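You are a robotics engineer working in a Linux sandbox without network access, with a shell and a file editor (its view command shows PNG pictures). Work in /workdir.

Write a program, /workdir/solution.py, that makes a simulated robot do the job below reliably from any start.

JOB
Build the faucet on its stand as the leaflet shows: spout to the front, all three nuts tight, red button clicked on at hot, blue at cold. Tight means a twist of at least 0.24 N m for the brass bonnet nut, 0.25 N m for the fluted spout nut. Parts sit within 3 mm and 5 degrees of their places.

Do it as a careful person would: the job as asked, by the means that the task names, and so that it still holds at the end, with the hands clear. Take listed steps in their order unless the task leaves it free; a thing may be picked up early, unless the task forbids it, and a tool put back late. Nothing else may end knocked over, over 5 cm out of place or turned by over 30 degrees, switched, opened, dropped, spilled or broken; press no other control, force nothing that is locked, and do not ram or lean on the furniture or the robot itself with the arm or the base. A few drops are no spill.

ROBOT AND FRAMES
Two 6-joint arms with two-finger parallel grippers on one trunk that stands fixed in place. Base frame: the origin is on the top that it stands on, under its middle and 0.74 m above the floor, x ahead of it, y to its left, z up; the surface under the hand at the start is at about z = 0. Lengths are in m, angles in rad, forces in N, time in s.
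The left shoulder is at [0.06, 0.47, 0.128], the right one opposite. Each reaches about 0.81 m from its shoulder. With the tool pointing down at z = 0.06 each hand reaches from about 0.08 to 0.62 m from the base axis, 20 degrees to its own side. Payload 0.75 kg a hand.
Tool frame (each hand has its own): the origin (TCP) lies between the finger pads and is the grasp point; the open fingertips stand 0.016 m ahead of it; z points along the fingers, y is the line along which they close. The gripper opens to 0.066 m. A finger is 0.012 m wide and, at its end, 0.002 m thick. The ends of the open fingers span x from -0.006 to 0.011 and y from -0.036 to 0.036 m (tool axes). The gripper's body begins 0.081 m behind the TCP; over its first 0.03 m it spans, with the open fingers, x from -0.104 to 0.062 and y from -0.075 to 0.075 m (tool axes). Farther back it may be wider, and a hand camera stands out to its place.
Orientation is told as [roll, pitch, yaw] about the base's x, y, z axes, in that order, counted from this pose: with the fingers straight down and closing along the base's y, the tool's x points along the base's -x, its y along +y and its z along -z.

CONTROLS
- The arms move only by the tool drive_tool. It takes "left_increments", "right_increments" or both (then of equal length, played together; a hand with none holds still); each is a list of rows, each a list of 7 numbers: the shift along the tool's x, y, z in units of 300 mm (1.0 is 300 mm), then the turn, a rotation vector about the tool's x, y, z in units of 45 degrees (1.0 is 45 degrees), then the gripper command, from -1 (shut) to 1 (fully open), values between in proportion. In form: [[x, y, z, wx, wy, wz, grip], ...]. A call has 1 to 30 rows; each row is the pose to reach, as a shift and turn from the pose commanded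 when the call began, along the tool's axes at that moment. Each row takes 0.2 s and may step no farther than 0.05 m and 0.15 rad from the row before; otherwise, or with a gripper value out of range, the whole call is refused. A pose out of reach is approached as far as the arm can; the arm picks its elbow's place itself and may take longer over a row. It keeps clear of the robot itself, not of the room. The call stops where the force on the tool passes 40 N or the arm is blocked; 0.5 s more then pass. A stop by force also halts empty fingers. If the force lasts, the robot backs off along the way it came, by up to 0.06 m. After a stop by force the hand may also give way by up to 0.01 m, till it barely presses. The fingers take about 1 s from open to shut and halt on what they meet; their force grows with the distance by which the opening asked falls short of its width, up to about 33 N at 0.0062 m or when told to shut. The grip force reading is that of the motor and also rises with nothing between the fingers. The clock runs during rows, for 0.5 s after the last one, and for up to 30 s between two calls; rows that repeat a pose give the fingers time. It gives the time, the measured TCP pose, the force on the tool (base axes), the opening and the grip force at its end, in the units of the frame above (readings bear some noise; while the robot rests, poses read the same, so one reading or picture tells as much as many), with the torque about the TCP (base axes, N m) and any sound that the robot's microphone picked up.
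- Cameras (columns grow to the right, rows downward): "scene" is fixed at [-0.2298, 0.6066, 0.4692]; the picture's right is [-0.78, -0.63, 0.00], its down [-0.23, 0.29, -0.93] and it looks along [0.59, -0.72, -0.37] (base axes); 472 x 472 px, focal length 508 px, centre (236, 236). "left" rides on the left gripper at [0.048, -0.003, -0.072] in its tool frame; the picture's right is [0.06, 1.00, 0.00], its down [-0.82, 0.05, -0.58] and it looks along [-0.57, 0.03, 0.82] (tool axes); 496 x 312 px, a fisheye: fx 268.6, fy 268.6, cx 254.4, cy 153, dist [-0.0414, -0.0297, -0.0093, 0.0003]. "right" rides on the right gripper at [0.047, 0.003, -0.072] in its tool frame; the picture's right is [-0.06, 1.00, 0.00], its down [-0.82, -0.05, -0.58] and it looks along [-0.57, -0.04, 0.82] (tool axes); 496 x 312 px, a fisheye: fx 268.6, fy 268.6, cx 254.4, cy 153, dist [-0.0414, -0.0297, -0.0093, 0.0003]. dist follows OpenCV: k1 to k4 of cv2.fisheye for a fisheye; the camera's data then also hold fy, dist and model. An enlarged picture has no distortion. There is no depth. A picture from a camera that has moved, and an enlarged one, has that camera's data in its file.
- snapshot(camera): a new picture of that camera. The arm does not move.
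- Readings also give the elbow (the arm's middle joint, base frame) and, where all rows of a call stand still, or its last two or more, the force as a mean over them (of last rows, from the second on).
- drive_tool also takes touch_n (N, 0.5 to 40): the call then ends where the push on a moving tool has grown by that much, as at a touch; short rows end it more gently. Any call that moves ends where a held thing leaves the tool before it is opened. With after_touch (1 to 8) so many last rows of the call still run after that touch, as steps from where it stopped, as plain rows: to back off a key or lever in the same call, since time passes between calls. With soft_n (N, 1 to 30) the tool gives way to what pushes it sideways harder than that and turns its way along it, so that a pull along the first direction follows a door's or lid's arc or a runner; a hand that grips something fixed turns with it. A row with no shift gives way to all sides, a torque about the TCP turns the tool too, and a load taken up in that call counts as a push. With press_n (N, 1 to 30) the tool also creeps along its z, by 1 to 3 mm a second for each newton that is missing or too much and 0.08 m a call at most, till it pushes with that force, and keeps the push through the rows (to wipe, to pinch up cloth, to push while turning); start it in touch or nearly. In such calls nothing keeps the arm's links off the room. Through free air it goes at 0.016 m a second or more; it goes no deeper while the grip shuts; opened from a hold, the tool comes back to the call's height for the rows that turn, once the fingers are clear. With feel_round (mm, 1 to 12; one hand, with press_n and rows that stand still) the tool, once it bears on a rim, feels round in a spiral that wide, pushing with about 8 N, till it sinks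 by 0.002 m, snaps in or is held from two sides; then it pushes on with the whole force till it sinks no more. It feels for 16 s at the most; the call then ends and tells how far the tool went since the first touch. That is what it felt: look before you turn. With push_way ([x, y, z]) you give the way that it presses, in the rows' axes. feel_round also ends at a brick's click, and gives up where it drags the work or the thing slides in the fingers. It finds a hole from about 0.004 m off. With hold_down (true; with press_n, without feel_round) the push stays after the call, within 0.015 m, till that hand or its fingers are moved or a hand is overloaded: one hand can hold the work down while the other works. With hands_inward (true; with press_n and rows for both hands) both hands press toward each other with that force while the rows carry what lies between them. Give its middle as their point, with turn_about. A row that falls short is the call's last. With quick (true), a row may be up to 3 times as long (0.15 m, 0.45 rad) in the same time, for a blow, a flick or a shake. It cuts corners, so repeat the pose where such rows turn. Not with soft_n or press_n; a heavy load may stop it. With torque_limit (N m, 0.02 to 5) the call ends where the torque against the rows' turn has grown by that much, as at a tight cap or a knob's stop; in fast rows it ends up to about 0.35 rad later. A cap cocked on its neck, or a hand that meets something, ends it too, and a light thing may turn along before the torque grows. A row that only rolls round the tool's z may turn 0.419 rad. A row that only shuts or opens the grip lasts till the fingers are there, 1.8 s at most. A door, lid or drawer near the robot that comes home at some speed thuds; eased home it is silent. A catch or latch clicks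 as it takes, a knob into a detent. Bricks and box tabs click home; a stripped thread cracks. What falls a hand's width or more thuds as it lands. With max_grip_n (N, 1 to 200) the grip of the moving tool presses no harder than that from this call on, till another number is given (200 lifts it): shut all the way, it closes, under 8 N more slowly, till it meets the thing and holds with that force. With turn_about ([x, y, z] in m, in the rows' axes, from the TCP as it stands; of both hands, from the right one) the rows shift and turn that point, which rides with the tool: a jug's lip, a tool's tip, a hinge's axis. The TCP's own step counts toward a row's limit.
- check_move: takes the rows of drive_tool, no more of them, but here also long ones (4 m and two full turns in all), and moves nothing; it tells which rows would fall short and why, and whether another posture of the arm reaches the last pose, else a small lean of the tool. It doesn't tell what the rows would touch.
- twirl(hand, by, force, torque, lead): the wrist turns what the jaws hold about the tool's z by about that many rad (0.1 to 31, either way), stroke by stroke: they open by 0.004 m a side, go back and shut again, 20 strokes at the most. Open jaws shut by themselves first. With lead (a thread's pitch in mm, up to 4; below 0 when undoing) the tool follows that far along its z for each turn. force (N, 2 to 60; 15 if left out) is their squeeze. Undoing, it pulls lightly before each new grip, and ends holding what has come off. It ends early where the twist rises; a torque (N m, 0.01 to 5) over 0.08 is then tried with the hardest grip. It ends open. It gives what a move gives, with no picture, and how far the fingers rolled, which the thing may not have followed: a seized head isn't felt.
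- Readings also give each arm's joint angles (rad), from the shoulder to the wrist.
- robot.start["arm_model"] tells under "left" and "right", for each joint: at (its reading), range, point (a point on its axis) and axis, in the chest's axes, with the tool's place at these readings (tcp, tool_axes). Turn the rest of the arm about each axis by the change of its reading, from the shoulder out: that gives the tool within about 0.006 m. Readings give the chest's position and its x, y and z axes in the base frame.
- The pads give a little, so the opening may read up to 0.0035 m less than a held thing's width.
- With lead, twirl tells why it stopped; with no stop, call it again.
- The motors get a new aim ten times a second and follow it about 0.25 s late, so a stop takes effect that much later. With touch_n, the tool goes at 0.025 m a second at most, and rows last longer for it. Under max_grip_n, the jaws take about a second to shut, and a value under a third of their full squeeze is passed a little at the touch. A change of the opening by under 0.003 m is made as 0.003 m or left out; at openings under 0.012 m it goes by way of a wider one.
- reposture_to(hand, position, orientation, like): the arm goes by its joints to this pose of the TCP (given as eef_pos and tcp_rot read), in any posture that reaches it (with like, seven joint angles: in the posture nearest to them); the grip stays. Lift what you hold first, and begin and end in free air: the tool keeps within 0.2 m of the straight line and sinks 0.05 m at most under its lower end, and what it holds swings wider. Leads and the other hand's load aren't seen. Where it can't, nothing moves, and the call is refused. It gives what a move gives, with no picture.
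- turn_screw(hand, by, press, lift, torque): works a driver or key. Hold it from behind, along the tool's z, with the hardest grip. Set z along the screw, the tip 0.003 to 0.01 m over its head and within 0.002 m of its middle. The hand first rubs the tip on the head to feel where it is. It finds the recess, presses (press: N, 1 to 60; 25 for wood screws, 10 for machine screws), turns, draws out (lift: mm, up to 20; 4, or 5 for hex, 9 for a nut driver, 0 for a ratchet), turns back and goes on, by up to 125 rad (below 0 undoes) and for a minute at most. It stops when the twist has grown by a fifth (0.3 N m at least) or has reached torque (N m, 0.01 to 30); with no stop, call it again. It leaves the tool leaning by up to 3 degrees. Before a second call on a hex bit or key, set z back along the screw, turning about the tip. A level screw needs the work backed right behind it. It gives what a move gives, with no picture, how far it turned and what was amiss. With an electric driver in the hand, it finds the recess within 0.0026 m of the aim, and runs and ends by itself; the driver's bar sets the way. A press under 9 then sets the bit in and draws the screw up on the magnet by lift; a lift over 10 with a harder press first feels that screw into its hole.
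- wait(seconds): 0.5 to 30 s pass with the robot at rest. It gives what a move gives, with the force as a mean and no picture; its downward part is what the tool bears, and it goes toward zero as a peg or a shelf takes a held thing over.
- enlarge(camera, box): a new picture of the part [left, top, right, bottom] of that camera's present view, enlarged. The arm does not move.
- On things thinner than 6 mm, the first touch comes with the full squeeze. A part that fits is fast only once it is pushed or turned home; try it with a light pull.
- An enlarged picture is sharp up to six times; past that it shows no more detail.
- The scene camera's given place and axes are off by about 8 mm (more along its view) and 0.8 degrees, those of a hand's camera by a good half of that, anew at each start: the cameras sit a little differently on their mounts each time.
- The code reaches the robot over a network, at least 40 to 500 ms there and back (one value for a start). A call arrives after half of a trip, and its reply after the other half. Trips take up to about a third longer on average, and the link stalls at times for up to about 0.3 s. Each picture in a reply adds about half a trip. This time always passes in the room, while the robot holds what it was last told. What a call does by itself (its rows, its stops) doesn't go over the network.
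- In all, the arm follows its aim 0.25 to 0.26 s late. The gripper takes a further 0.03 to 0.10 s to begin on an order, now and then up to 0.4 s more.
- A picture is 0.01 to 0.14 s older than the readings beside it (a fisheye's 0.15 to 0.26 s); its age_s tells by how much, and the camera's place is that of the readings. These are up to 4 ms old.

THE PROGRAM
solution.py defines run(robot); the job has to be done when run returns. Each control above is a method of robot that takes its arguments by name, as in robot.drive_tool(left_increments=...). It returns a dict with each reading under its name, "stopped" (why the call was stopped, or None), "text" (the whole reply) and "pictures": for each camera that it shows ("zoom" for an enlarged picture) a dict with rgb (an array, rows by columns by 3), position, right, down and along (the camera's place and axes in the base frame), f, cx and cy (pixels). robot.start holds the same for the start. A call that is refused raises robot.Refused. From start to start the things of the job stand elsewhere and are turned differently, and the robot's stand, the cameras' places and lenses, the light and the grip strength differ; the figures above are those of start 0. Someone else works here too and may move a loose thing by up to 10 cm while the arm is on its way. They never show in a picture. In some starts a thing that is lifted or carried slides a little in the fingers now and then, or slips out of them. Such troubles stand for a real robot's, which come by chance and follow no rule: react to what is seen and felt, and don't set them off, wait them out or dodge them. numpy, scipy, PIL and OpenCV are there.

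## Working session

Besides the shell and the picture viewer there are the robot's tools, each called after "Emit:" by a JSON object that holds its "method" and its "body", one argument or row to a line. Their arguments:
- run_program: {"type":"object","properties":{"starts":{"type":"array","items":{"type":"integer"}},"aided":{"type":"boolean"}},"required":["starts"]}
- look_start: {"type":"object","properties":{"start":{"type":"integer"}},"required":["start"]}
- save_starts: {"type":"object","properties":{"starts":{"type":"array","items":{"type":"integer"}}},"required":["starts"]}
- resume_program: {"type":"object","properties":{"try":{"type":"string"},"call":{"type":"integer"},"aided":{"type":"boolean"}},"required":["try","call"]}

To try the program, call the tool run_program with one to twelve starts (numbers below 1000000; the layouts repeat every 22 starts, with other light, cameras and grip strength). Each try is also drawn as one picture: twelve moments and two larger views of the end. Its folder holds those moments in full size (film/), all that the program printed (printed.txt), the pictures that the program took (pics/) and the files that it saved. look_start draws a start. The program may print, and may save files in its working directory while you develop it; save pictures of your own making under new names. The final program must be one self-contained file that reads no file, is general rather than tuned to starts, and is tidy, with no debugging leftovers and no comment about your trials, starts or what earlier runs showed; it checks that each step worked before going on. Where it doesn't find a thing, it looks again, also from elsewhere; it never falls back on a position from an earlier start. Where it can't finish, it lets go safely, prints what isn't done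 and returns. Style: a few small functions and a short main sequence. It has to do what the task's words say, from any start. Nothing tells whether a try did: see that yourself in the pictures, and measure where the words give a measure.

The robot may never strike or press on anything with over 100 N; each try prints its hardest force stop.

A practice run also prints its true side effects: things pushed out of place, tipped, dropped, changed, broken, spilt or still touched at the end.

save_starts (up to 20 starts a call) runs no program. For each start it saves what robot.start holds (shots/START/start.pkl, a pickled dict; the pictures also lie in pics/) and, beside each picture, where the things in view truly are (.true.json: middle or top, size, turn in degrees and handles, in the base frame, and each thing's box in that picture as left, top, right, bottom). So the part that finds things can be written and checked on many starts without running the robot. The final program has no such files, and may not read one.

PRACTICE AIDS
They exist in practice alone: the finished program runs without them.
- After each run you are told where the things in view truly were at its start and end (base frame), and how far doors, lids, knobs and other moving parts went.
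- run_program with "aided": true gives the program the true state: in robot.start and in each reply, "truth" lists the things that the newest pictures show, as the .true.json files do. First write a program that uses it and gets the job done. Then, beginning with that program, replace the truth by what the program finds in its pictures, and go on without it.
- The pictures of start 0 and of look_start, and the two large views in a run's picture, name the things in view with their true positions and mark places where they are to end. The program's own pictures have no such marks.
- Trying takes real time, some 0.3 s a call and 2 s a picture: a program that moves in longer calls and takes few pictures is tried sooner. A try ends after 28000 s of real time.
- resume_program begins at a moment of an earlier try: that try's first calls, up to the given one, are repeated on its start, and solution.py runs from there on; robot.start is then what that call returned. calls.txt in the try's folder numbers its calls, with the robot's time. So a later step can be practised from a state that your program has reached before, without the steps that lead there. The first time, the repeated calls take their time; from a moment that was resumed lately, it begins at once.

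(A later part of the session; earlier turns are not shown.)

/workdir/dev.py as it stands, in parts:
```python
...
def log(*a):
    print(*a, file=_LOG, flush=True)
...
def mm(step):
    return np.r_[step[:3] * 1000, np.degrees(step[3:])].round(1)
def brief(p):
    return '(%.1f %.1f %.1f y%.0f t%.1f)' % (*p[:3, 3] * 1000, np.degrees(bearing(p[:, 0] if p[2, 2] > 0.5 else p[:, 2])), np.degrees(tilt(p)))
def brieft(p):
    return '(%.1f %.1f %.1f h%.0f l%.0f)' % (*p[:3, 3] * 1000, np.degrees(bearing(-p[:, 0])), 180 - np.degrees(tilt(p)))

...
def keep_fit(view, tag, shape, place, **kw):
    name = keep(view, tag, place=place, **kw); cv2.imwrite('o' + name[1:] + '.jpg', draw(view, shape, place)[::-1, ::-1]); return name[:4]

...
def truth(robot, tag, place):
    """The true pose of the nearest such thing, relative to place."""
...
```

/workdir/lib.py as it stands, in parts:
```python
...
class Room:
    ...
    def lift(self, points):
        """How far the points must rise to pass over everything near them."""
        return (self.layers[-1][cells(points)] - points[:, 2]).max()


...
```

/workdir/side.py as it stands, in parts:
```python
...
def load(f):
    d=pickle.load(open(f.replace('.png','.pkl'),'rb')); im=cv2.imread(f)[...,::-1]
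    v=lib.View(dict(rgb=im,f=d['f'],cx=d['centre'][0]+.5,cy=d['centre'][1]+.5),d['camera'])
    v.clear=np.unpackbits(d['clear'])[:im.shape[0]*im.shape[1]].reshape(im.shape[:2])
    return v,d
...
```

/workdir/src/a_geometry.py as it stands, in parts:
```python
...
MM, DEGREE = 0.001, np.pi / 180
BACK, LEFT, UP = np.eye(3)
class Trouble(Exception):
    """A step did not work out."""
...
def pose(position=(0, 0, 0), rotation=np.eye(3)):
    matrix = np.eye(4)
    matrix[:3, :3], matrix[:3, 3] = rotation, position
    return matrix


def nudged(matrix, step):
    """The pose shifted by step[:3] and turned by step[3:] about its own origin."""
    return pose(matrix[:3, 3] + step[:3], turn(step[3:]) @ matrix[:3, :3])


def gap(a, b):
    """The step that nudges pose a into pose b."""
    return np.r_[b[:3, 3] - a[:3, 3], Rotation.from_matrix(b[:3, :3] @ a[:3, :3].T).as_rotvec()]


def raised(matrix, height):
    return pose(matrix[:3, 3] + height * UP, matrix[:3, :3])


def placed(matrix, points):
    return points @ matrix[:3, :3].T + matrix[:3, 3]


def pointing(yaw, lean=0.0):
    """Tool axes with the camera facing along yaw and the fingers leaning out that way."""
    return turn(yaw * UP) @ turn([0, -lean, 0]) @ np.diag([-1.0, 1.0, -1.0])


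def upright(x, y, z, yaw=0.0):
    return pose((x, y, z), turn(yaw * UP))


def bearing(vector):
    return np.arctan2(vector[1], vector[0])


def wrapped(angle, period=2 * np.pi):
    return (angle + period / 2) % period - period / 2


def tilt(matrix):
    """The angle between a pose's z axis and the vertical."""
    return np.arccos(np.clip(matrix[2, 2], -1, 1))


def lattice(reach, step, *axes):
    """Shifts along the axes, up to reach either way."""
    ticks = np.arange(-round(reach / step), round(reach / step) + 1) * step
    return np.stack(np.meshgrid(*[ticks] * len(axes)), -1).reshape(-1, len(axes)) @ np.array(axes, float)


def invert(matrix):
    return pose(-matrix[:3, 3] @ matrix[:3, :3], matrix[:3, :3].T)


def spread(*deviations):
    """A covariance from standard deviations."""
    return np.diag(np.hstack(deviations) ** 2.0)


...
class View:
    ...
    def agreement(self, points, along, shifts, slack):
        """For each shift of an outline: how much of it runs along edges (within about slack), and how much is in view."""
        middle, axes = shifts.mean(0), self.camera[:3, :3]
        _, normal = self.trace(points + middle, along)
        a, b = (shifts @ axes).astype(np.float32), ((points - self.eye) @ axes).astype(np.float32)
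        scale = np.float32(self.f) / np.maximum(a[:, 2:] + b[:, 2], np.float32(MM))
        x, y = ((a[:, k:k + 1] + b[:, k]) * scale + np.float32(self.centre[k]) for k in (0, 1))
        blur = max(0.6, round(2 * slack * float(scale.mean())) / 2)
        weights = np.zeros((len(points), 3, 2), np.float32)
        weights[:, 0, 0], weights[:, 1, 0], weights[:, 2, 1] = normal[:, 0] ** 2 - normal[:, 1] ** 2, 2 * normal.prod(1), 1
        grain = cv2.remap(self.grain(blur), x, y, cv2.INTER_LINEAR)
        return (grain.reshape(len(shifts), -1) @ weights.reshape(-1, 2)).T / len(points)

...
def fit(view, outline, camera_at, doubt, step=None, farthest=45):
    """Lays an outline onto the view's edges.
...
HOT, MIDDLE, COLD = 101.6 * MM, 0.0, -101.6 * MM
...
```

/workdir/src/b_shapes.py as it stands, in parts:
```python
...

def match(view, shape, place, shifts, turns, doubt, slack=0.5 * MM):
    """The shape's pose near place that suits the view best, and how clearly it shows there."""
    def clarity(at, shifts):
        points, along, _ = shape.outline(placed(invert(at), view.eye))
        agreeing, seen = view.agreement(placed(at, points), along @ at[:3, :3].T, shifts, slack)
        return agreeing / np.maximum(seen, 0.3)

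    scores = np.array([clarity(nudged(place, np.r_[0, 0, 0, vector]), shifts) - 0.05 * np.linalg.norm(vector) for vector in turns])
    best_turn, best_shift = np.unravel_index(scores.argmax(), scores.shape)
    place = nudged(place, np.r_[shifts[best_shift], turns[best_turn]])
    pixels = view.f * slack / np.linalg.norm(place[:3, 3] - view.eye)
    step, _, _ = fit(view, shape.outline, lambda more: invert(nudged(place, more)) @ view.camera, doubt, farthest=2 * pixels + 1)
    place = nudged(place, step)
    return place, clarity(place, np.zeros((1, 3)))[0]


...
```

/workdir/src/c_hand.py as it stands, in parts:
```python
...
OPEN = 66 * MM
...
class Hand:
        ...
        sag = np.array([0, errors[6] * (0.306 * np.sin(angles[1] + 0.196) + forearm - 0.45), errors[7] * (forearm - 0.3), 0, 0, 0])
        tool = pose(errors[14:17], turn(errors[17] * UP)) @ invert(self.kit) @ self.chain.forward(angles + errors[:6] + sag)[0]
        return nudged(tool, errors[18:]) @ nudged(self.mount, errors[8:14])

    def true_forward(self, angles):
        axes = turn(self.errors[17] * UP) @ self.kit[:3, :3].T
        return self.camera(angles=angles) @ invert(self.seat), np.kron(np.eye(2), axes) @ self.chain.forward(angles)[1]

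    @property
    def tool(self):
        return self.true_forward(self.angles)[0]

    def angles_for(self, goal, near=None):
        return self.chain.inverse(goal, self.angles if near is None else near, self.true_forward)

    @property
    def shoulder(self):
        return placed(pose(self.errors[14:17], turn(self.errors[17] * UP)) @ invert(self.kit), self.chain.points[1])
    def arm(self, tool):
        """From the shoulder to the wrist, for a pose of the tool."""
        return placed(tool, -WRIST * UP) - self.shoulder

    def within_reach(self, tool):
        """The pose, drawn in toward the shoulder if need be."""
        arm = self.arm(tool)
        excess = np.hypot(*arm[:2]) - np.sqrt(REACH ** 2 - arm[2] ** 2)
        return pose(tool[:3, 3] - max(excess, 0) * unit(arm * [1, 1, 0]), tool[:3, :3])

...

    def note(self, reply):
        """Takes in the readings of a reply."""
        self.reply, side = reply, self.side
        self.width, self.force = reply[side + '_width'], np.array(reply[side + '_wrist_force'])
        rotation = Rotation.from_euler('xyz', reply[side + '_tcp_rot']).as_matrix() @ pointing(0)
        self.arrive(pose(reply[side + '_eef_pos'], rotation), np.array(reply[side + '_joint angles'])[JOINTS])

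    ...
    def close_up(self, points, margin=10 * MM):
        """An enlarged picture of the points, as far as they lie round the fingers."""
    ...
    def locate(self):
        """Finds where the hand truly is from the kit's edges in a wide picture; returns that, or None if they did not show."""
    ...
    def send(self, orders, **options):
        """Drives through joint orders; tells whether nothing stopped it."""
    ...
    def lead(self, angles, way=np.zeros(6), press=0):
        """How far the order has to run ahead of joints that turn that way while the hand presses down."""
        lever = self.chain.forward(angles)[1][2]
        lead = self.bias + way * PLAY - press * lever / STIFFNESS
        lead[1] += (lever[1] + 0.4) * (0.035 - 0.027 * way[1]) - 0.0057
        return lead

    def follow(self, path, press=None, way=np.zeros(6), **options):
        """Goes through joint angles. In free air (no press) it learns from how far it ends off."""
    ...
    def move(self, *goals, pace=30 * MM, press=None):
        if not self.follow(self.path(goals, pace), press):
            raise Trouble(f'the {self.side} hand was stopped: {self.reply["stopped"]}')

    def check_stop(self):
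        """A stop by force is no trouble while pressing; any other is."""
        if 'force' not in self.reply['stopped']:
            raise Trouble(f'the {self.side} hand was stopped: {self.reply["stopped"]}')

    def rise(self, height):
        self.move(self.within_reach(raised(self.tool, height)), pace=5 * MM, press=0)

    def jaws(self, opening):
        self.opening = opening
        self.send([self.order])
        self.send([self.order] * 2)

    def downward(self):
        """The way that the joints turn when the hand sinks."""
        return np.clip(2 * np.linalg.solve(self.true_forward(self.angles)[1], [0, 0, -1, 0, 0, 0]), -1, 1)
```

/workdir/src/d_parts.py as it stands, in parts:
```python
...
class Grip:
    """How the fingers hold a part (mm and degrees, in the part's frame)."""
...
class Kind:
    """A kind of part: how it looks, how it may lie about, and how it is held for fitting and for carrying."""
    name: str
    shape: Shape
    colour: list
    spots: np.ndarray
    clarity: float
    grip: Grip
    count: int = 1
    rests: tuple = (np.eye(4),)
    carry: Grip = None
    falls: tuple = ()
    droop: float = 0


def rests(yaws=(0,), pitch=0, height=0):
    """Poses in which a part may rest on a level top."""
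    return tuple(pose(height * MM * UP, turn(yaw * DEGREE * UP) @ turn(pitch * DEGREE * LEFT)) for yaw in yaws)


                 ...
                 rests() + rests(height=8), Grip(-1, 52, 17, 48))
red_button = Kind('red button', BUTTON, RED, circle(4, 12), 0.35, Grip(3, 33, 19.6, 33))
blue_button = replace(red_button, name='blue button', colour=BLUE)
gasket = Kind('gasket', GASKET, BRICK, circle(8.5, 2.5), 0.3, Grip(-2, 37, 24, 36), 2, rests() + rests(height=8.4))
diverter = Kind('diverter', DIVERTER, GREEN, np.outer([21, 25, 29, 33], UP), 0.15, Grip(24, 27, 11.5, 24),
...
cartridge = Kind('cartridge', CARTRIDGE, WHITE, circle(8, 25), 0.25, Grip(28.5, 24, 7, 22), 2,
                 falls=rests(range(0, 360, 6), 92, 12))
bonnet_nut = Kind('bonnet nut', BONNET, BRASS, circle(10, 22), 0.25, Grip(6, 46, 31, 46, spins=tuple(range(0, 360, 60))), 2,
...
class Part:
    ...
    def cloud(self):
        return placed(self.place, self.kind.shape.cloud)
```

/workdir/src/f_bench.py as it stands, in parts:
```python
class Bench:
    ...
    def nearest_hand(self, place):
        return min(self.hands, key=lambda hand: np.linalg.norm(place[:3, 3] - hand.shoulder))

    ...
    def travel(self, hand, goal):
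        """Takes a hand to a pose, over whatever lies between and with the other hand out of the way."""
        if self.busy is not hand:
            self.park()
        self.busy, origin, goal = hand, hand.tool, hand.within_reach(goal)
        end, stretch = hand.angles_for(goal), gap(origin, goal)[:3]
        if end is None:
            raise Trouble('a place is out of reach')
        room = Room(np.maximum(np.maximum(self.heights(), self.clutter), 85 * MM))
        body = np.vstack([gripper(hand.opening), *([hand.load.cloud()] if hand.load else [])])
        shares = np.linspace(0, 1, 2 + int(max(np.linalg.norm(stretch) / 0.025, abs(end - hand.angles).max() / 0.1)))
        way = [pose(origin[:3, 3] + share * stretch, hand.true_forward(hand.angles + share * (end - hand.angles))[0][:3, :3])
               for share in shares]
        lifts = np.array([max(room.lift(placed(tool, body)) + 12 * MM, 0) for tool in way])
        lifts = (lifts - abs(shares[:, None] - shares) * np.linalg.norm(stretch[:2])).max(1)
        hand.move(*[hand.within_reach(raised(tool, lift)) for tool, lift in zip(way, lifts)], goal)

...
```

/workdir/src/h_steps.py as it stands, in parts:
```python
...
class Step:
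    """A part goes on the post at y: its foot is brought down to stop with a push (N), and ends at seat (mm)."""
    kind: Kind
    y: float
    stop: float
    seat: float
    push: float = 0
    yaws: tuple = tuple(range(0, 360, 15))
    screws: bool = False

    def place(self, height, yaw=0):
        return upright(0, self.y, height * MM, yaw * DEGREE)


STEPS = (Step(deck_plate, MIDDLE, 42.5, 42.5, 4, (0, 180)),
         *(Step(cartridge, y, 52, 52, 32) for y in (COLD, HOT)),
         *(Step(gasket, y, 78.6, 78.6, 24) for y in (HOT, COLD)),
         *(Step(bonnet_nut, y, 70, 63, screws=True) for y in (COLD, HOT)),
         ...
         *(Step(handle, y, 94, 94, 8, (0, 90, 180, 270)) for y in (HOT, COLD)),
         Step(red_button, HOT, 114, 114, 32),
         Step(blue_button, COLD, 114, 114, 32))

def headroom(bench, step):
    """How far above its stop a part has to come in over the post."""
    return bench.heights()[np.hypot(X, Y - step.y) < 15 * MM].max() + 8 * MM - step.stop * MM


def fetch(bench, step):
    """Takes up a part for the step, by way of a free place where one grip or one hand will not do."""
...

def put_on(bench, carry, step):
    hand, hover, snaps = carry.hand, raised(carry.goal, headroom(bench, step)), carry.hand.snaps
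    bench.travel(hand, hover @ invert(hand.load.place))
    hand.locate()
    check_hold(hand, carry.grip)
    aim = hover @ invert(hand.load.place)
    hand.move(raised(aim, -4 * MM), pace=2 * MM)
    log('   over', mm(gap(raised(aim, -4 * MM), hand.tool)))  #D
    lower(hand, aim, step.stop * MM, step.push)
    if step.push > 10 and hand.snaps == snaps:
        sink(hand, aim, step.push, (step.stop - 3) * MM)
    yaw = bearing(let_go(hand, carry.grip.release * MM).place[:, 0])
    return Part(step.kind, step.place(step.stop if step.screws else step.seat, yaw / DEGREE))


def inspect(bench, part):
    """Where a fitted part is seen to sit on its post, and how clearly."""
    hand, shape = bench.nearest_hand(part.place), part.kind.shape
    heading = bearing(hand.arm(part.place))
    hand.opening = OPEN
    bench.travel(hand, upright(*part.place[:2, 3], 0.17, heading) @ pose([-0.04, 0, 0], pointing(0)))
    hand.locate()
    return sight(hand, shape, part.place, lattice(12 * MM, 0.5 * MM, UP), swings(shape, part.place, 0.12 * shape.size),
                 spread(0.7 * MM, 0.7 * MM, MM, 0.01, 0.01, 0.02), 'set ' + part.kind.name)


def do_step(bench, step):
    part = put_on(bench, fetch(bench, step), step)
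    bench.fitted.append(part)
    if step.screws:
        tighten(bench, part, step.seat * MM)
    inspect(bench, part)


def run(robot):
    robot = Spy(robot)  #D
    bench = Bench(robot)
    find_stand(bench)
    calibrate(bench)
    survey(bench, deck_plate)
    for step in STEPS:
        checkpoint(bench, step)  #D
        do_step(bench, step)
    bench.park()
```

View /workdir/v/a.png

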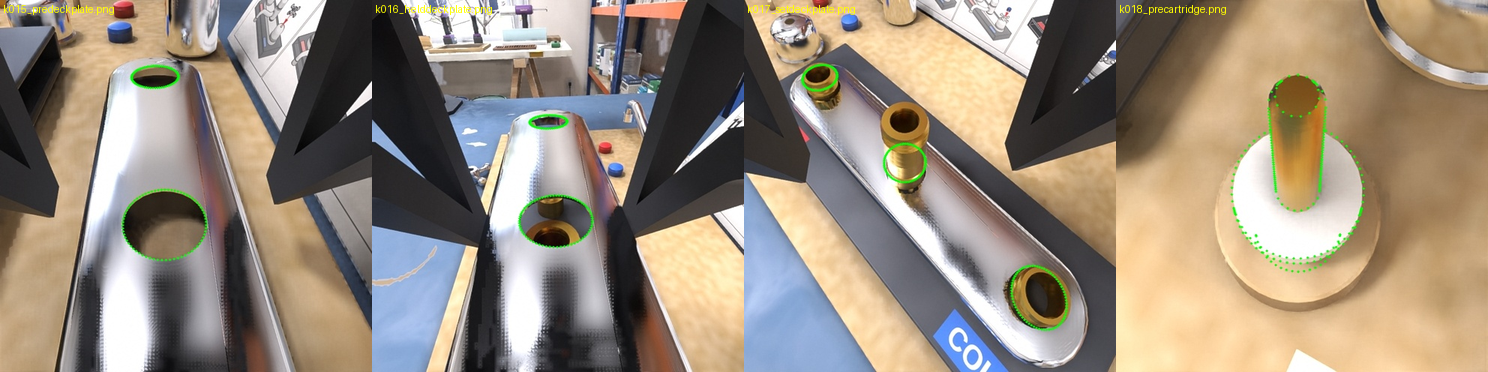

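```bash
cd /workdir && python3 - <<'P'
def sub(f, a, b, n=1):
    s=open(f).read(); assert s.count(a)>=1, (f,a); open(f,'w').write(s.replace(a,b) if n==0 else s.replace(a,b,n))
sub('src/a_geometry.py',"float(scale.mean())","float(np.median(scale[0]))")
f='src/b_shapes.py'
sub(f,"def match(view, shape, place, shifts, turns, doubt, slack=0.5 * MM):","def match(view, shape, place, shifts, turns, slack=0.5 * MM):")
sub(f,'''"""The shape's pose near place that suits the view best, and how clearly it shows there."""''',
 '''"""The shape's pose that suits the view best, within the shifts and turns from place, and how clearly it shows there."""''')
sub(f,"""    step, _, _ = fit(view, shape.outline""","""    doubt = spread([0.01 * MM] * 3, [0.02 if shape.size > 0.1 else 1e-4] * 3)
    doubt[:3, :3] += shifts.T @ shifts / len(shifts)
    doubt[3:, 3:] += turns.T @ turns / len(turns)
    step, _, _ = fit(view, shape.outline""")
f='src/c_hand.py'
s=open(f).read(); a=s.index("    @property\n    def foot"); b=s.index("    def note(self"); open(f,'w').write(s[:a]+s[b:])
sub(f,"""    def note(self, reply):""","""    def above(self, goal):
        return self.tool[2, 3] - goal[2, 3]

    def note(self, reply):""")
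f='src/f_bench.py'
sub(f,"max(room.lift(placed(tool, body)) + 12 * MM, 0) for","max(room.lift(placed(tool, body)), 0) + 12 * MM for")
sub(f,"""        hand.move(*[hand.within_reach(raised(tool, lift)) for tool, lift in zip(way, lifts)], goal)""",
"""        way = [*map(raised, way, lifts), *(raised(goal, height * MM) for height in (12, 8, 5, 2.5, 0))]
        hand.move(*map(hand.within_reach, way))""")
f='src/d_parts.py'
sub(f,"""    droop: float = 0
""","""    droop: float = 0
    face: Grip = None
""")
sub(f,"how it is held for fitting and for carrying.","how the fingers fit it, carry it and press on its face.")
sub(f,"Grip(3, 33, 19.6, 33))","Grip(3, 33, 19.6, 33), face=Grip(13.5, 0, 0, 0))")
sub(f,"2, rests() + rests(height=8.4))","2, rests() + rests(height=8.4),\n              face=Grip(2.5, 13, 0, 22))")
sub(f,"falls=rests(range(0, 360, 6), 92, 12))","falls=rests(range(0, 360, 6), 92, 12), face=Grip(27, 13, 0, 22))")
P
cat > src/g_skills.py <<'E'


# ---------------------------------------------------------------- taking and laying down

def sight(hand, shape, place, shifts, swing, tag=None):
    """A part's pose and how clearly it shows, from a close look; it may be shifted, and its far end swung round."""
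    view = hand.close_up(placed(place, shape.cloud))
    turns = np.zeros((1, 3)) if shape.round and tilt(place) < 1 else lattice(swing / shape.size, MM / shape.size, UP)
    found, clarity = match(view, shape, place, shifts, turns)
    log('  ', tag, keep_fit(view, tag, shape, found), brief(found), 'moved', mm(gap(place, found)), 'c %.2f' % clarity, truth(hand.robot, tag, found))  #D
    return found, clarity


def reach_down(hand, tool):
    """Brings the open fingers down to a pose; tells whether they got there."""
    for _ in range(3):
        hand.move(tool, pace=4 * MM)
        log('   reach', mm(gap(tool, hand.tool)), hand.force)  #D
        if hand.above(tool) < 0.8 * MM:
            break
    return hand.above(tool) < 2.5 * MM


def pick_up(bench, carry):
    hand, part, grip = carry.hand, carry.part, carry.grip
    hand.opening, tool = OPEN, part.place @ carry.hold
    above = min(part.cloud()[:, 2].max() - tool[2, 3] + 30 * MM, 55 * MM)
    bench.travel(hand, raised(tool, above))
    hand.locate()
    part.place, clarity = sight(hand, part.kind.shape, part.place, lattice(6 * MM, 0.5 * MM, BACK, LEFT), 6 * MM, 'pre ' + part.kind.name)
    if clarity < 0.6 * part.kind.clarity:
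        raise Trouble(f'the {part.kind.name} is not where it was')
    tool = part.place @ carry.hold
    hand.jaws(grip.approach * MM)
    hand.move(raised(tool, above - 8 * MM), pace=3 * MM)
    if not reach_down(hand, tool):
        raise Trouble(f'something keeps the fingers from the {part.kind.name}')
    hand.jaws(grip.shut * MM)
    log('   shut', mm(gap(tool, hand.tool))[:3], 'w %.1f' % (hand.width / MM), 'f', hand.reply[hand.side + '_grasp_force'])  #D
    hand.load = Part(part.kind, invert(hand.tool) @ part.place)
    hand.load.place[1, 3] = invert(carry.hold)[1, 3]
    bench.loose.remove(part)
    check_grip(hand, grip)
    hand.rise(40 * MM)


def check_grip(hand, grip):
    if abs(hand.width - grip.width * MM) > 3 * MM:
        raise Trouble(f'the {hand.load.kind.name} is not in the fingers')


def let_go(hand, grip):
    """Opens the fingers and draws them up; returns the part."""
    check_grip(hand, grip)
    part, hand.load = Part(hand.load.kind, hand.tool @ hand.load.place), None
    hand.follow([hand.angles], 0)
    hand.jaws(grip.release * MM)
    hand.rise(20 * MM)
    return part


def lay_down(bench, carry):
    hand, tool = carry.hand, carry.goal @ invert(carry.hand.load.place)
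    bench.travel(hand, raised(tool, 12 * MM))
    sink(hand, tool, 4)
    part = let_go(hand, carry.grip)
    log('   laid', brief(part.place))  #D
    part.place = pose([*part.place[:2, 3], carry.goal[2, 3]], carry.goal[:3, :3])
    bench.loose.append(part)
    return part


# ---------------------------------------------------------------- fitting by touch

def sink(hand, aim, most):
    """Lowers the hand to just past aim, or until a push of most newtons moves it no farther."""
    push, snaps, step = 0, hand.snaps, 3 * MM
    trace = []  #D
    while push <= most and hand.above(aim) > -2 * MM and hand.snaps == snaps:
        height = hand.above(aim)
        angles = hand.path([raised(aim, height - step)], 1)[-1]
        order = angles + hand.lead(angles, hand.downward(), push)
        if not hand.send([(hand.order + order) / 2, order]):
            hand.check_stop()
            break
        sunk = height - hand.above(aim)
        trace.append('%.1f/%.0f' % (hand.above(aim) / MM, hand.force[2]))  #D
        push = max(0, push + 4 * (sunk < step / 2) - 2 * (sunk > 1.5 * step))
        if hand.force[2] > 32 and sunk < 0.6 * MM:
            break
    log('   sink', most, ' '.join(trace if len(trace) < 9 else trace[:3] + ['..'] + trace[-5:]), mm(gap(aim, hand.tool))[:2], hand.force[:2])  #D


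def wiggle(hand, aim, radius):
    """Presses lightly and feels round in a circle, with a slight twist."""
    centre = raised(aim, hand.above(aim) - MM)
    steps = [size * radius * np.array([np.cos(angle), np.sin(angle), 0, 0, 0, 10 * np.sin(2 * angle)])
             for angle, size in zip(np.arange(12) * np.pi / 4, [0.5, *[1] * 9, 0.5, 0])]
    if not hand.follow(hand.path([nudged(centre, step) for step in steps], 1), 5, hand.downward()):
        hand.check_stop()
    log('   wiggle %.1f' % (radius / MM), mm(gap(aim, hand.tool))[:3])  #D


def lower(hand, aim, push):
    """Brings the held part down its post until the hand is at aim, feeling for the way where it is held up."""
    sink(hand, aim, 4)
    level, tries = hand.above(aim), 0
    while hand.above(aim) > (1.2 if tries < 2 else 3) * MM:
        if tries == 4:
            raise Trouble(f'the {hand.load.kind.name} does not go on')
        tries += 1
        wiggle(hand, aim, (0.2 + tries) * MM)
        sink(hand, aim, push)
        if hand.above(aim) < level - 4 * MM:
            level, tries = hand.above(aim), 1


def press_home(hand, part):
    """Presses on the part's face with the fingertips until it gives no more; tells whether it is at its place then."""
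    face = part.kind.face
    aim = upright(*part.place[:3, 3], bearing(-hand.tool[:, 0])) @ face.tool(0, 0)
    hand.jaws(face.approach * MM)
    hand.move(hand.within_reach(raised(aim, hand.above(aim) - 5 * MM)), pace=2 * MM)
    sink(hand, aim, 32)
    home = abs(hand.above(aim)) < 2.5 * MM
    hand.follow([hand.angles], 0)
    hand.opening = face.release * MM
    hand.rise(15 * MM)
    return home


def screw_stroke(hand, part, grip, heading):
    """Turns the held nut clockwise by two thirds of a turn; tells whether it got tight on the way."""
    turned, lag = 0, 0
    while turned < 240 and lag < 0.032:
        angles = np.arange(1, 4) * min(20, 240 - turned) / 3 if lag < 0.014 else np.array([3, 6])
        goals = [upright(*part.place[:2, 3], 0, heading - (turned + angle) * DEGREE) @ grip.tool(0, 0) for angle in angles]
        path = hand.path([raised(goal, hand.above(goal) - 0.2 * MM) for goal in goals], 1)
        if not hand.follow(path, 3):
            raise Trouble(f'the {part.kind.name} jams')
        turned, lag = turned + angles[-1], path[-1][5] - hand.angles[5]
        if lag > 0.02: log('    turned %.0f lag %.0f Mz %.2f' % (turned, lag * 1000, hand.reply[hand.side + '_moment'][2]))  #D
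    log('   stroke', brieft(hand.tool), 'w %.1f' % (hand.width / MM), hand.force)  #D
    return lag >= 0.032


def tighten(bench, part, seat):
    """Screws a nut down, stroke by stroke, until the wrist lags by the twist of a tight nut (about 0.45 N m)."""
    hand, grip = bench.nearest_hand(part.place), part.kind.grip
    first = bearing(hand.arm(part.place)) + 120 * DEGREE
    heading = first + wrapped(bearing(part.place[:, 0]) - first, 60 * DEGREE)
    tool = upright(*part.place[:3, 3], heading) @ grip.tool(0, 0)
    lowest, hand.opening = tool[2, 3] - part.place[2, 3] + seat, grip.release * MM
    bench.travel(hand, raised(tool, 45 * MM))
    hand.locate()
    for _ in range(10):
        hand.move(tool, pace=5 * MM)
        hand.jaws(0)
        if not -3 * MM < hand.width - grip.width * MM < 7 * MM:
            raise Trouble(f'the fingers missed the {part.kind.name}')
        tight = screw_stroke(hand, part, grip, heading)
        tool[2, 3] = max(hand.tool[2, 3], lowest)
        hand.follow([hand.angles], 0)
        hand.jaws(grip.release * MM)
        if tight:
            part.place = upright(*part.place[:2, 3], seat, bearing(-hand.tool[:, 0]))
            return hand.rise(20 * MM)
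        hand.move(pose(tool[:3, 3], pointing(heading - 120 * DEGREE)))
    raise Trouble(f'the {part.kind.name} does not get tight')
E
python3 - <<'P'
def sub(f, a, b, n=1):
    s=open(f).read(); assert s.count(a)>=1, (f,a); open(f,'w').write(s.replace(a,b) if n==0 else s.replace(a,b,n))
f='/workdir/src/h_steps.py'
s=open(f).read(); a=s.index("def put_on"); b=s.index("def run(")
s=s[:a]+'''def put_on(bench, carry, step):
    hand, kind = carry.hand, step.kind
    bench.travel(hand, raised(carry.goal, headroom(bench, step)) @ invert(hand.load.place))
    hand.locate()
    check_grip(hand, carry.grip)
    place, _ = sight(hand, kind.shape, hand.tool @ hand.load.place, lattice(3 * MM, 0.5 * MM, BACK, LEFT), 6 * MM, 'held ' + kind.name)
    hand.load.place = invert(hand.tool) @ place
    aim = carry.goal @ invert(hand.load.place)
    hand.move(raised(aim, headroom(bench, step) - 5 * MM), pace=2 * MM)
    log('   over', mm(gap(aim, hand.tool)), 'headroom %.0f' % (headroom(bench, step) / MM))  #D
    lower(hand, aim, step.push)
    yaw = bearing(let_go(hand, carry.grip).place[:, 0])
    return Part(kind, step.place(step.stop if step.screws else step.seat, yaw / DEGREE))


def inspect(bench, part):
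    """Where a fitted part is seen to sit on its post, and how clearly."""
    hand, shape = bench.nearest_hand(part.place), part.kind.shape
    heading = bearing(hand.arm(part.place))
    hand.opening = OPEN
    bench.travel(hand, upright(*part.place[:2, 3], 0.17, heading) @ pose([-0.04, 0, 0], pointing(0)))
    hand.locate()
    return sight(hand, shape, part.place, lattice(8 * MM, 0.5 * MM, UP), 0.12 * shape.size, 'set ' + part.kind.name)


def do_step(bench, step):
    part = put_on(bench, fetch(bench, step), step)
    bench.fitted.append(part)
    if step.kind.face:
        log('   home', press_home(bench.busy, part))
    if step.screws:
        tighten(bench, part, step.seat * MM)
    inspect(bench, part)


'''+s[b:]
open(f,'w').write(s)
sub(f,"push: float = 0","push: float = 4")
sub(f,"Step(cartridge, y, 52, 52, 32)","Step(cartridge, y, 58, 52, 32)")
sub(f,"Step(gasket, y, 78.6, 78.6, 24)","Step(gasket, y, 86, 78.6, 24)")
sub(f,"Step(red_button, HOT, 114, 114, 32)","Step(red_button, HOT, 115.3, 114)")
sub(f,"Step(blue_button, COLD, 114, 114, 32)","Step(blue_button, COLD, 115.3, 114)")
sub(f,".max() + 8 * MM - step.stop * MM",".max() + 9 * MM - step.stop * MM")
P
./mk.sh
```

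```text
(no output)
```

Emit:
{"method": "run_program", "body": {
  "starts": [0,2],
  "aided": true
}}

```text
start 0: the program crashed; ended at 866 s after 515 calls; force stops 1, the hardest at 40 N; side effects: none; picture: runs/048_start0/film.png
truly, at the start (base frame, m): chrome deck plate middle [0.409, -0.08, 0.019], turned -90.0 degrees; valve cartridge middle [0.246, 0.115, 0.047], turned -90.0 degrees; fiber gasket middle [0.246, 0.172, 0.022], turned -90.0 degrees; chrome dome middle [0.316, 0.128, 0.031], turned -90.0 degrees; cross handle middle [0.329, 0.218, 0.022], turned -90.0 degrees; spout seal ring middle [0.44, -0.325, 0.022], turned -90.0 degrees; valve cartridge middle [0.246, -0.275, 0.047], turned -90.0 degrees; fiber gasket middle [0.246, -0.332, 0.022], turned -90.0 degrees; chrome dome middle [0.316, -0.288, 0.031], turned -90.0 degrees; cross handle middle [0.329, -0.378, 0.022], turned -90.0 degrees; spout seal ring middle [0.44, -0.395, 0.022], turned -90.0 degrees; swing spout middle [0.439, 0.169, 0.045], turned -180.0 degrees; spray diverter middle [0.384, -0.33, 0.03], turned -90.0 degrees; brass bonnet nut middle [0.252, 0.246, 0.023], turned -22.0 degrees; red index button middle [0.382, 0.185, 0.019], turned -90.0 degrees; brass bonnet nut middle [0.252, -0.395, 0.023], turned -90.0 degrees
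truly, at the end (base frame, m): chrome deck plate middle [0.29, -0.081, 0.049], turned -90.0 degrees; valve cartridge middle [0.29, 0.021, 0.087], turned -92.0 degrees; fiber gasket middle [0.29, 0.021, 0.08], turned -90.0 degrees; chrome dome middle [0.316, 0.128, 0.031], turned -90.0 degrees; cross handle middle [0.329, 0.218, 0.022], turned -90.0 degrees; spout seal ring middle [0.44, -0.325, 0.022], turned -90.0 degrees; valve cartridge middle [0.289, -0.181, 0.087], turned -76.0 degrees; fiber gasket middle [0.29, -0.181, 0.079], turned -33.0 degrees; chrome dome middle [0.316, -0.288, 0.031], turned -90.0 degrees; cross handle middle [0.329, -0.378, 0.022], turned -90.0 degrees; spout seal ring middle [0.44, -0.395, 0.022], turned -90.0 degrees; swing spout middle [0.439, 0.169, 0.045], turned -180.0 degrees; spray diverter middle [0.384, -0.33, 0.03], turned -90.0 degrees; brass bonnet nut middle [0.252, 0.246, 0.023], turned -13.0 degrees; red index button middle [0.382, 0.185, 0.019], turned -90.0 degrees; brass bonnet nut middle [0.289, -0.182, 0.074], turned -47.0 degrees
Traceback (most recent call last):
  File "solution.py", line 1361, in run
    do_step(bench, step)
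    ~~~~~~~^^^^^^^^^^^^^
  File "solution.py", line 1344, in do_step
    part = put_on(bench, fetch(bench, step), step)
                         ~~~~~^^^^^^^^^^^^^
  File "solution.py", line 1314, in fetch
    pick_up(bench, carry)
    ~~~~~~~^^^^^^^^^^^^^^
  File "solution.py", line 1132, in pick_up
    hand.rise(40 * MM)
    ~~~~~~~~~^^^^^^^^^
  File "solution.py", line 664, in rise
    self.move(self.within_reach(raised(self.tool, height)), pace=5 * MM, press=0)
    ~~~~~~~~~^^^^^^^^^^^^^^^^^^^^^^^^^^^^^^^^^^^^^^^^^^^^^^^^^^^^^^^^^^^^^^^^^^^^
  File "solution.py", line 656, in move
    raise Trouble(f'the {self.side} hand was stopped: {self.reply["stopped"]}')
<run_path>.Trouble: the left hand was stopped: stopped in row 8 (left hand): the held thing left the tool; the commanded pose is now the measured one

start 2: the program crashed; ended at 1293 s after 652 calls; force stops 2, the hardest at 40 N; side effects: tf bonnet0 is still touched; picture: runs/048_start2/film.png
truly, at the start (base frame, m): chrome deck plate middle [0.509, -0.08, 0.019], turned -90.0 degrees; valve cartridge middle [0.346, 0.115, 0.047], turned -90.0 degrees; fiber gasket middle [0.346, 0.172, 0.022], turned -90.0 degrees; chrome dome middle [0.416, 0.128, 0.031], turned -90.0 degrees; cross handle middle [0.277, 0.137, 0.01], turned 45.0 degrees; spout seal ring middle [0.54, -0.325, 0.022], turned -90.0 degrees; valve cartridge middle [0.346, -0.275, 0.047], turned -90.0 degrees; fiber gasket middle [0.346, -0.332, 0.022], turned -90.0 degrees; chrome dome middle [0.416, -0.288, 0.031], turned -90.0 degrees; cross handle middle [0.435, -0.404, 0.022], turned 153.0 degrees; spout seal ring middle [0.54, -0.395, 0.022], turned -90.0 degrees; swing spout middle [0.539, 0.169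, 0.045], turned -180.0 degrees; spray diverter middle [0.581, -0.4, 0.018], turned 70.0 degrees; brass bonnet nut middle [0.348, 0.242, 0.023], turned 44.0 degrees; red index button middle [0.482, 0.185, 0.019], turned -90.0 degrees; brass bonnet nut middle [0.352, -0.395, 0.023], turned -90.0 degrees
truly, at the end (base frame, m): chrome deck plate middle [0.39, -0.079, 0.049], turned -90.0 degrees; valve cartridge middle [0.388, 0.023, 0.087], turned -106.0 degrees; fiber gasket middle [0.389, 0.022, 0.079], turned -107.0 degrees; chrome dome middle [0.416, 0.128, 0.031], turned -90.0 degrees; cross handle middle [0.277, 0.137, 0.01], turned 45.0 degrees; spout seal ring middle [0.54, -0.325, 0.022], turned -90.0 degrees; valve cartridge middle [0.389, -0.181, 0.087], turned -75.0 degrees; fiber gasket middle [0.39, -0.18, 0.079], turned -46.0 degrees; chrome dome middle [0.416, -0.288, 0.031], turned -90.0 degrees; cross handle middle [0.435, -0.404, 0.022], turned 153.0 degrees; spout seal ring middle [0.54, -0.395, 0.022], turned -90.0 degrees; swing spout middle [0.538, 0.169, 0.045], turned -179.0 degrees; spray diverter middle [0.581, -0.4, 0.018], turned 70.0 degrees; brass bonnet nut middle [0.388, 0.022, 0.074], turned -45.0 degrees; red index button middle [0.482, 0.185, 0.019], turned -90.0 degrees; brass bonnet nut middle [0.389, -0.181, 0.074], turned -63.0 degrees
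Traceback (most recent call last):
  File "solution.py", line 1361, in run
    do_step(bench, step)
    ~~~~~~~^^^^^^^^^^^^^
  File "solution.py", line 1349, in do_step
    tighten(bench, part, step.seat * MM)
    ~~~~~~~^^^^^^^^^^^^^^^^^^^^^^^^^^^^^
  File "solution.py", line 1249, in tighten
    tight = screw_stroke(hand, part, grip, heading)
  File "solution.py", line 1228, in screw_stroke
    raise Trouble(f'the {part.kind.name} jams')
<run_path>.Trouble: the bonnet nut jams
```

```bash
cd /workdir; ./lg 048_start0 190 | grep -vE 'found|tips|plan'
```

```text
/workdir/runs/048_start0
 locate 1 0.97 [20.3 5. 3.6 -0.6 2. 0.4]
 locate 1 0.87 [2. -6.7 -0.6 0.5 -0.1 -0.1]
 locate 1 0.86 [-16. -2.9 4.7 1.7 -3.7 -0.6]
 locate 1 0.88 [1.3 2.4 0.8 0. -0. 0.1]
 locate 1 0.84 [0. 2.8 0.3 -0.4 -0.2 0. ]
 locate 1 0.82 [-1.9 1.8 -0. -0. 0.3 -0.1]
 locate 1 0.78 [-0.4 -3.3 -0.4 0.1 0. -0. ]
== STEP 0 deck plate y=0 call 64 t=134
 pre deck plate k015 (119.7 -0.1 12.0 y-0 t0.5) moved [-0.3 -0.1 -0. 0.4 0.3 -0. ] c 0.74 TRUE d[0.3 0.1 0. ] z12 y0 t0
 reach [-0.2 0.3 0.4 0.1 0. 0.1] [2.5 1.5 4.6]
 shut [-0.3 0.3 -0. ] w 55.4 f 32.3
 held deck plate k016 (-0.4 -0.4 126.1 y0 t0.6) moved [-0.2 0.1 0. -0. 0.3 0. ] c 0.56 TRUE d[0.4 -0.6 -0.1] z124 y0 t1
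 over [-0.2 -0.5 80.5 -0.3 0.3 0.1] headroom 86
 sink 4 76.9/2 73.7/3 70.2/2 .. 4.3/3 0.8/2 -0.8/8 -0.8/11 -0.9/15 [0.3 -0.6] [0.5 2.2]
 set deck plate k017 (0.0 -0.0 49.2 y-0 t1.3) moved [0. -0. 6.7 -0.8 -1. -0.1] c 0.39 TRUE d[1.1 -1.1 -7.2] z42 y0 t0
== STEP 1 cartridge y=-102 call 113 t=216
 pre cartridge k018 (-42.7 -195.5 12.0 y0 t0.0) moved [1.3 0.5 -0. -0. 0. 0. ] c 0.39 TRUE d[-0.3 0.5 0. ] z12 y0 t0
 reach [-0.4 -0.2 0.6 -0. -0.1 0.1] [1.3 1.4 6.6]
 shut [-0.2 -0.2 -0.1] w 6.4 f 33.2
 held cartridge k019 (0.3 -102.0 82.9 y15 t0.2) moved [0.1 -0.5 -0. 0. 0. -0. ] c 0.32 TRUE d[-0.4 0.9 -0.9] z82 y15 t0
 over [-0.2 -0.2 19.1 -0.1 0.1 -0.3] headroom 25
 sink 4 16.1/4 13.8/10 13.6/13 12.7/12 [-0. -0.1] [0.3 0.3]
 wiggle 1.2 [-0.1 -0.3 12.2]
 sink 32 12.2/11 10.9/13 8.7/18 7.5/19 3.8/17 1.4/20 -1.1/20 -3.6/21 [0.1 -0.3] [2.7 3. ]
 sink 32 15.9/4 13.2/4 10.6/4 .. 1.5/11 1.0/14 0.2/19 -0.5/23 -0.6/33 [0.3 0. ] [2.2 3.8]
 home True
 set cartridge k020 (0.0 -101.6 52.2 y15 t0.0) moved [0. -0. 0.2 0. 0. -0. ] c 0.37 TRUE d[-0. 0.6 -0.2] z52 y15 t0
== STEP 2 cartridge y=102 call 163 t=281
 pre cartridge k021 (-43.1 195.3 12.0 y0 t0.0) moved [0.9 1.3 -0. 0. -0. 0. ] c 0.41 TRUE d[0. -0.3 0. ] z12 y0 t0
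 reach [-0.4 0.1 -0.6 0.3 0.1 0.2] [-0.3 -2.6 4.6]
 shut [-0.3 0.1 -1.2] w 6.4 f 32.6
 held cartridge k022 (-1.8 103.8 81.7 y0 t0.2) moved [-1.1 2.9 0. -0. -0. -0. ] c 0.29 TRUE d[1.8 -2.7 -0.7] z81 y0 t0
 over [0.4 0.4 19.9 0.2 0.1 -0.3] headroom 25
 sink 4 16.2/10 16.1/9 16.1/14 [0.9 -0.2] [2.8 -1.8]
 wiggle 1.2 [0.6 -0.1 16.1]
 #190 drive_tool: stopped in row 2 (left hand): the force on the tool passed its limit at 40 N (the readings are from after the stop); the commanded pose is now the measured one
 sink 32 16.1/10 16.1/14 16.0/20 16.0/22 16.0/21 15.7/27 15.2/30 [0.3 -0. ] [0.8 -1.3]
 wiggle 2.2 [0.7 -0. 15.4]
 sink 32 15.4/12 15.4/18 15.3/17 15.3/20 15.2/31 15.3/32 [0.8 -0.5] [1.2 -1.3]
 wiggle 3.2 [-0.6 1.3 12.4]
 sink 32 12.1/16 9.8/15 7.9/16 7.8/14 7.5/19 6.5/19 0.6/21 -2.5/22 [-0.7 1.5] [-0.1 -1. ]
 sink 32 16.2/-2 12.8/5 7.6/4 .. 2.8/13 2.1/20 -0.7/21 -0.7/26 -0.7/32 [0.5 0.1] [2.6 -4.5]
 home True
 set cartridge k023 (-0.0 101.6 54.7 y0 t0.0) moved [-0. -0. 2.7 0. -0. 0. ] c 0.37 TRUE d[1. -0.6 -2.7] z52 y-2 t0
== STEP 3 gasket y=102 call 228 t=371
 pre gasket k024 (-43.1 252.3 20.4 y-0 t0.0) moved [0.9 0.3 0. -0. -0. -0. ] c 0.42 TRUE d[0.1 -0.3 0.3] z20 y0 t0
 reach [-0. -1. -0.5 -0.1 0.1 0. ] [0.7 -0.9 4.4]
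 shut [0.4 -0.8 -0.6] w 23.0 f 32.6
 held gasket k025 (-1.9 100.4 130.7 y0 t0.4) moved [0. -0. 0. -0. -0. -0.] c 0.29 TRUE d[0.9 -0.4 0.1] z130 y0 t0
 over [-1.1 -0.4 40.6 0.1 -0. 0.3] headroom 45
 sink 4 35.4/4 33.1/3 32.1/10 .. 11.2/11 7.5/10 5.1/10 1.4/10 -2.0/10 [-0.1 -0.2] [2. -3.6]
 sink 32 12.5/5 8.3/4 4.8/7 .. 0.1/20 -0.1/18 -0.1/30 -0.0/24 -0.1/36 [0.5 -0.1] [0.5 -0.8]
 home True
 set gasket k026 (-0.0 101.6 81.4 y-0 t0.0) moved [-0. -0. 2.8 0. -0. 0. ] c 0.30 TRUE d[1. -0.6 -3.7] z78 y0 t0
== STEP 4 gasket y=-102 call 280 t=435
 pre gasket k027 (-43.1 -252.6 20.4 y-0 t0.0) moved [0.9 -0.6 0. -0. -0. -0. ] c 0.36 TRUE d[0.1 0.6 0.3] z20 y0 t0
 reach [0.4 0.8 -0.3 0.1 -0.1 -0. ] [-0.4 2.6 5.1]
 shut [-0.4 0.5 -0.7] w 23.7 f 32.9
 held gasket k028 (-0.6 -101.8 131.6 y60 t0.4) moved [0. -0.2 -0. -0. 0. -0. ] c 0.20 TRUE d[0.6 -0.2 -0.9] z131 y60 t0
 over [-0.9 -0.3 39.7 -0.1 0. -0. ] headroom 45
 sink 4 36.9/5 35.3/11 34.7/12 34.1/14 [0. 0.3] [0.7 1.1]
 wiggle 1.2 [-0.7 -0.3 33.8]
 sink 24 33.6/10 33.6/16 32.5/13 .. 6.7/18 3.5/19 0.8/17 -1.8/18 -4.8/18 [-0.2 -0.3] [2.5 2.8]
 sink 32 12.7/4 10.0/4 7.2/4 .. 2.7/15 2.0/17 1.5/16 0.1/23 -0.0/33 [-0.3 0.6] [1.8 4.8]
 home True
 set gasket k029 (0.0 -101.6 78.7 y60 t0.0) moved [0. -0. 0.1 -0. 0. 0. ] c 0.32 TRUE d[-0. 0.6 -1. ] z78 y60 t0
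== STEP 5 bonnet nut y=-102 call 338 t=513
 pre bonnet nut k030 (-37.4 -315.4 12.0 y-0 t0.0) moved [0.6 0.6 -0. 0. -0. -0. ] c 0.23 TRUE d[0.4 0.4 0. ] z12 y0 t0
 reach [-0.3 1.2 0.3 0.1 0.3 0.2] [0.3 0.6 4.9]
 shut [-0.6 1.1 -0.8] w 31.1 f 33.0
 held bonnet nut k031 (0.0 -101.9 132.3 y60 t0.5) moved [0. -0.4 -0. -0. -0. 0.1] c 0.24 TRUE d[0.1 -0.1 -1.3] z131 y60 t1
 over [0.2 -0.2 55.8 -0.1 -0.3 0. ] headroom 61
 sink 4 53.0/3 50.4/5 47.4/5 .. 6.9/4 4.3/4 1.9/4 1.0/15 0.9/18 [-0.1 -0.8] [0.9 -1.3]
 stroke (0.8 -103.5 89.9 h-60 l0) w 31.1 [6.3 5.6 0.1]
 stroke (0.5 -103.2 89.0 h-60 l0) w 31.1 [5.1 4.9 1. ]
 stroke (1.1 -103.7 88.3 h-60 l0) w 31.1 [8.5 7.6 1.4]
 stroke (1.4 -104.2 87.0 h-60 l0) w 31.1 [5.7 6. 0.7]
 stroke (1.3 -104.1 85.4 h-60 l0) w 31.1 [8.6 7.1 -0.1]
 stroke (0.8 -103.0 84.3 h-60 l0) w 31.1 [6.1 6.3 1.8]
 turned 20 lag 35 Mz 0.54
 stroke (-2.0 -101.1 85.0 h162 l0) w 31.1 [-4.3 -6.3 2.5]
 set bonnet nut k032 (0.0 -101.6 63.9 y164 t0.0) moved [0. -0. 0.9 -0. -0. 1.3] c 0.24 TRUE d[-0. -0.4 -0.9] z63 y43 t0
== STEP 6 bonnet nut y=102 call 504 t=845
 pre bonnet nut k033 (-36.8 325.9 12.0 y8 t0.0) moved [1.2 -0.1 0. 0. -0. -2.1] c 0.26 TRUE d[-0.2 0.1 -0. ] z12 y68 t0
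 reach [0.5 -0.3 0.6 -0.1 0.1 -0.3] [0.6 -2.4 4.8]
 shut [0.2 0.2 -0.5] w 31.1 f 33.1
 #515 drive_tool: stopped in row 8 (left hand): the held thing left the tool; the commanded pose is now the measured one
```

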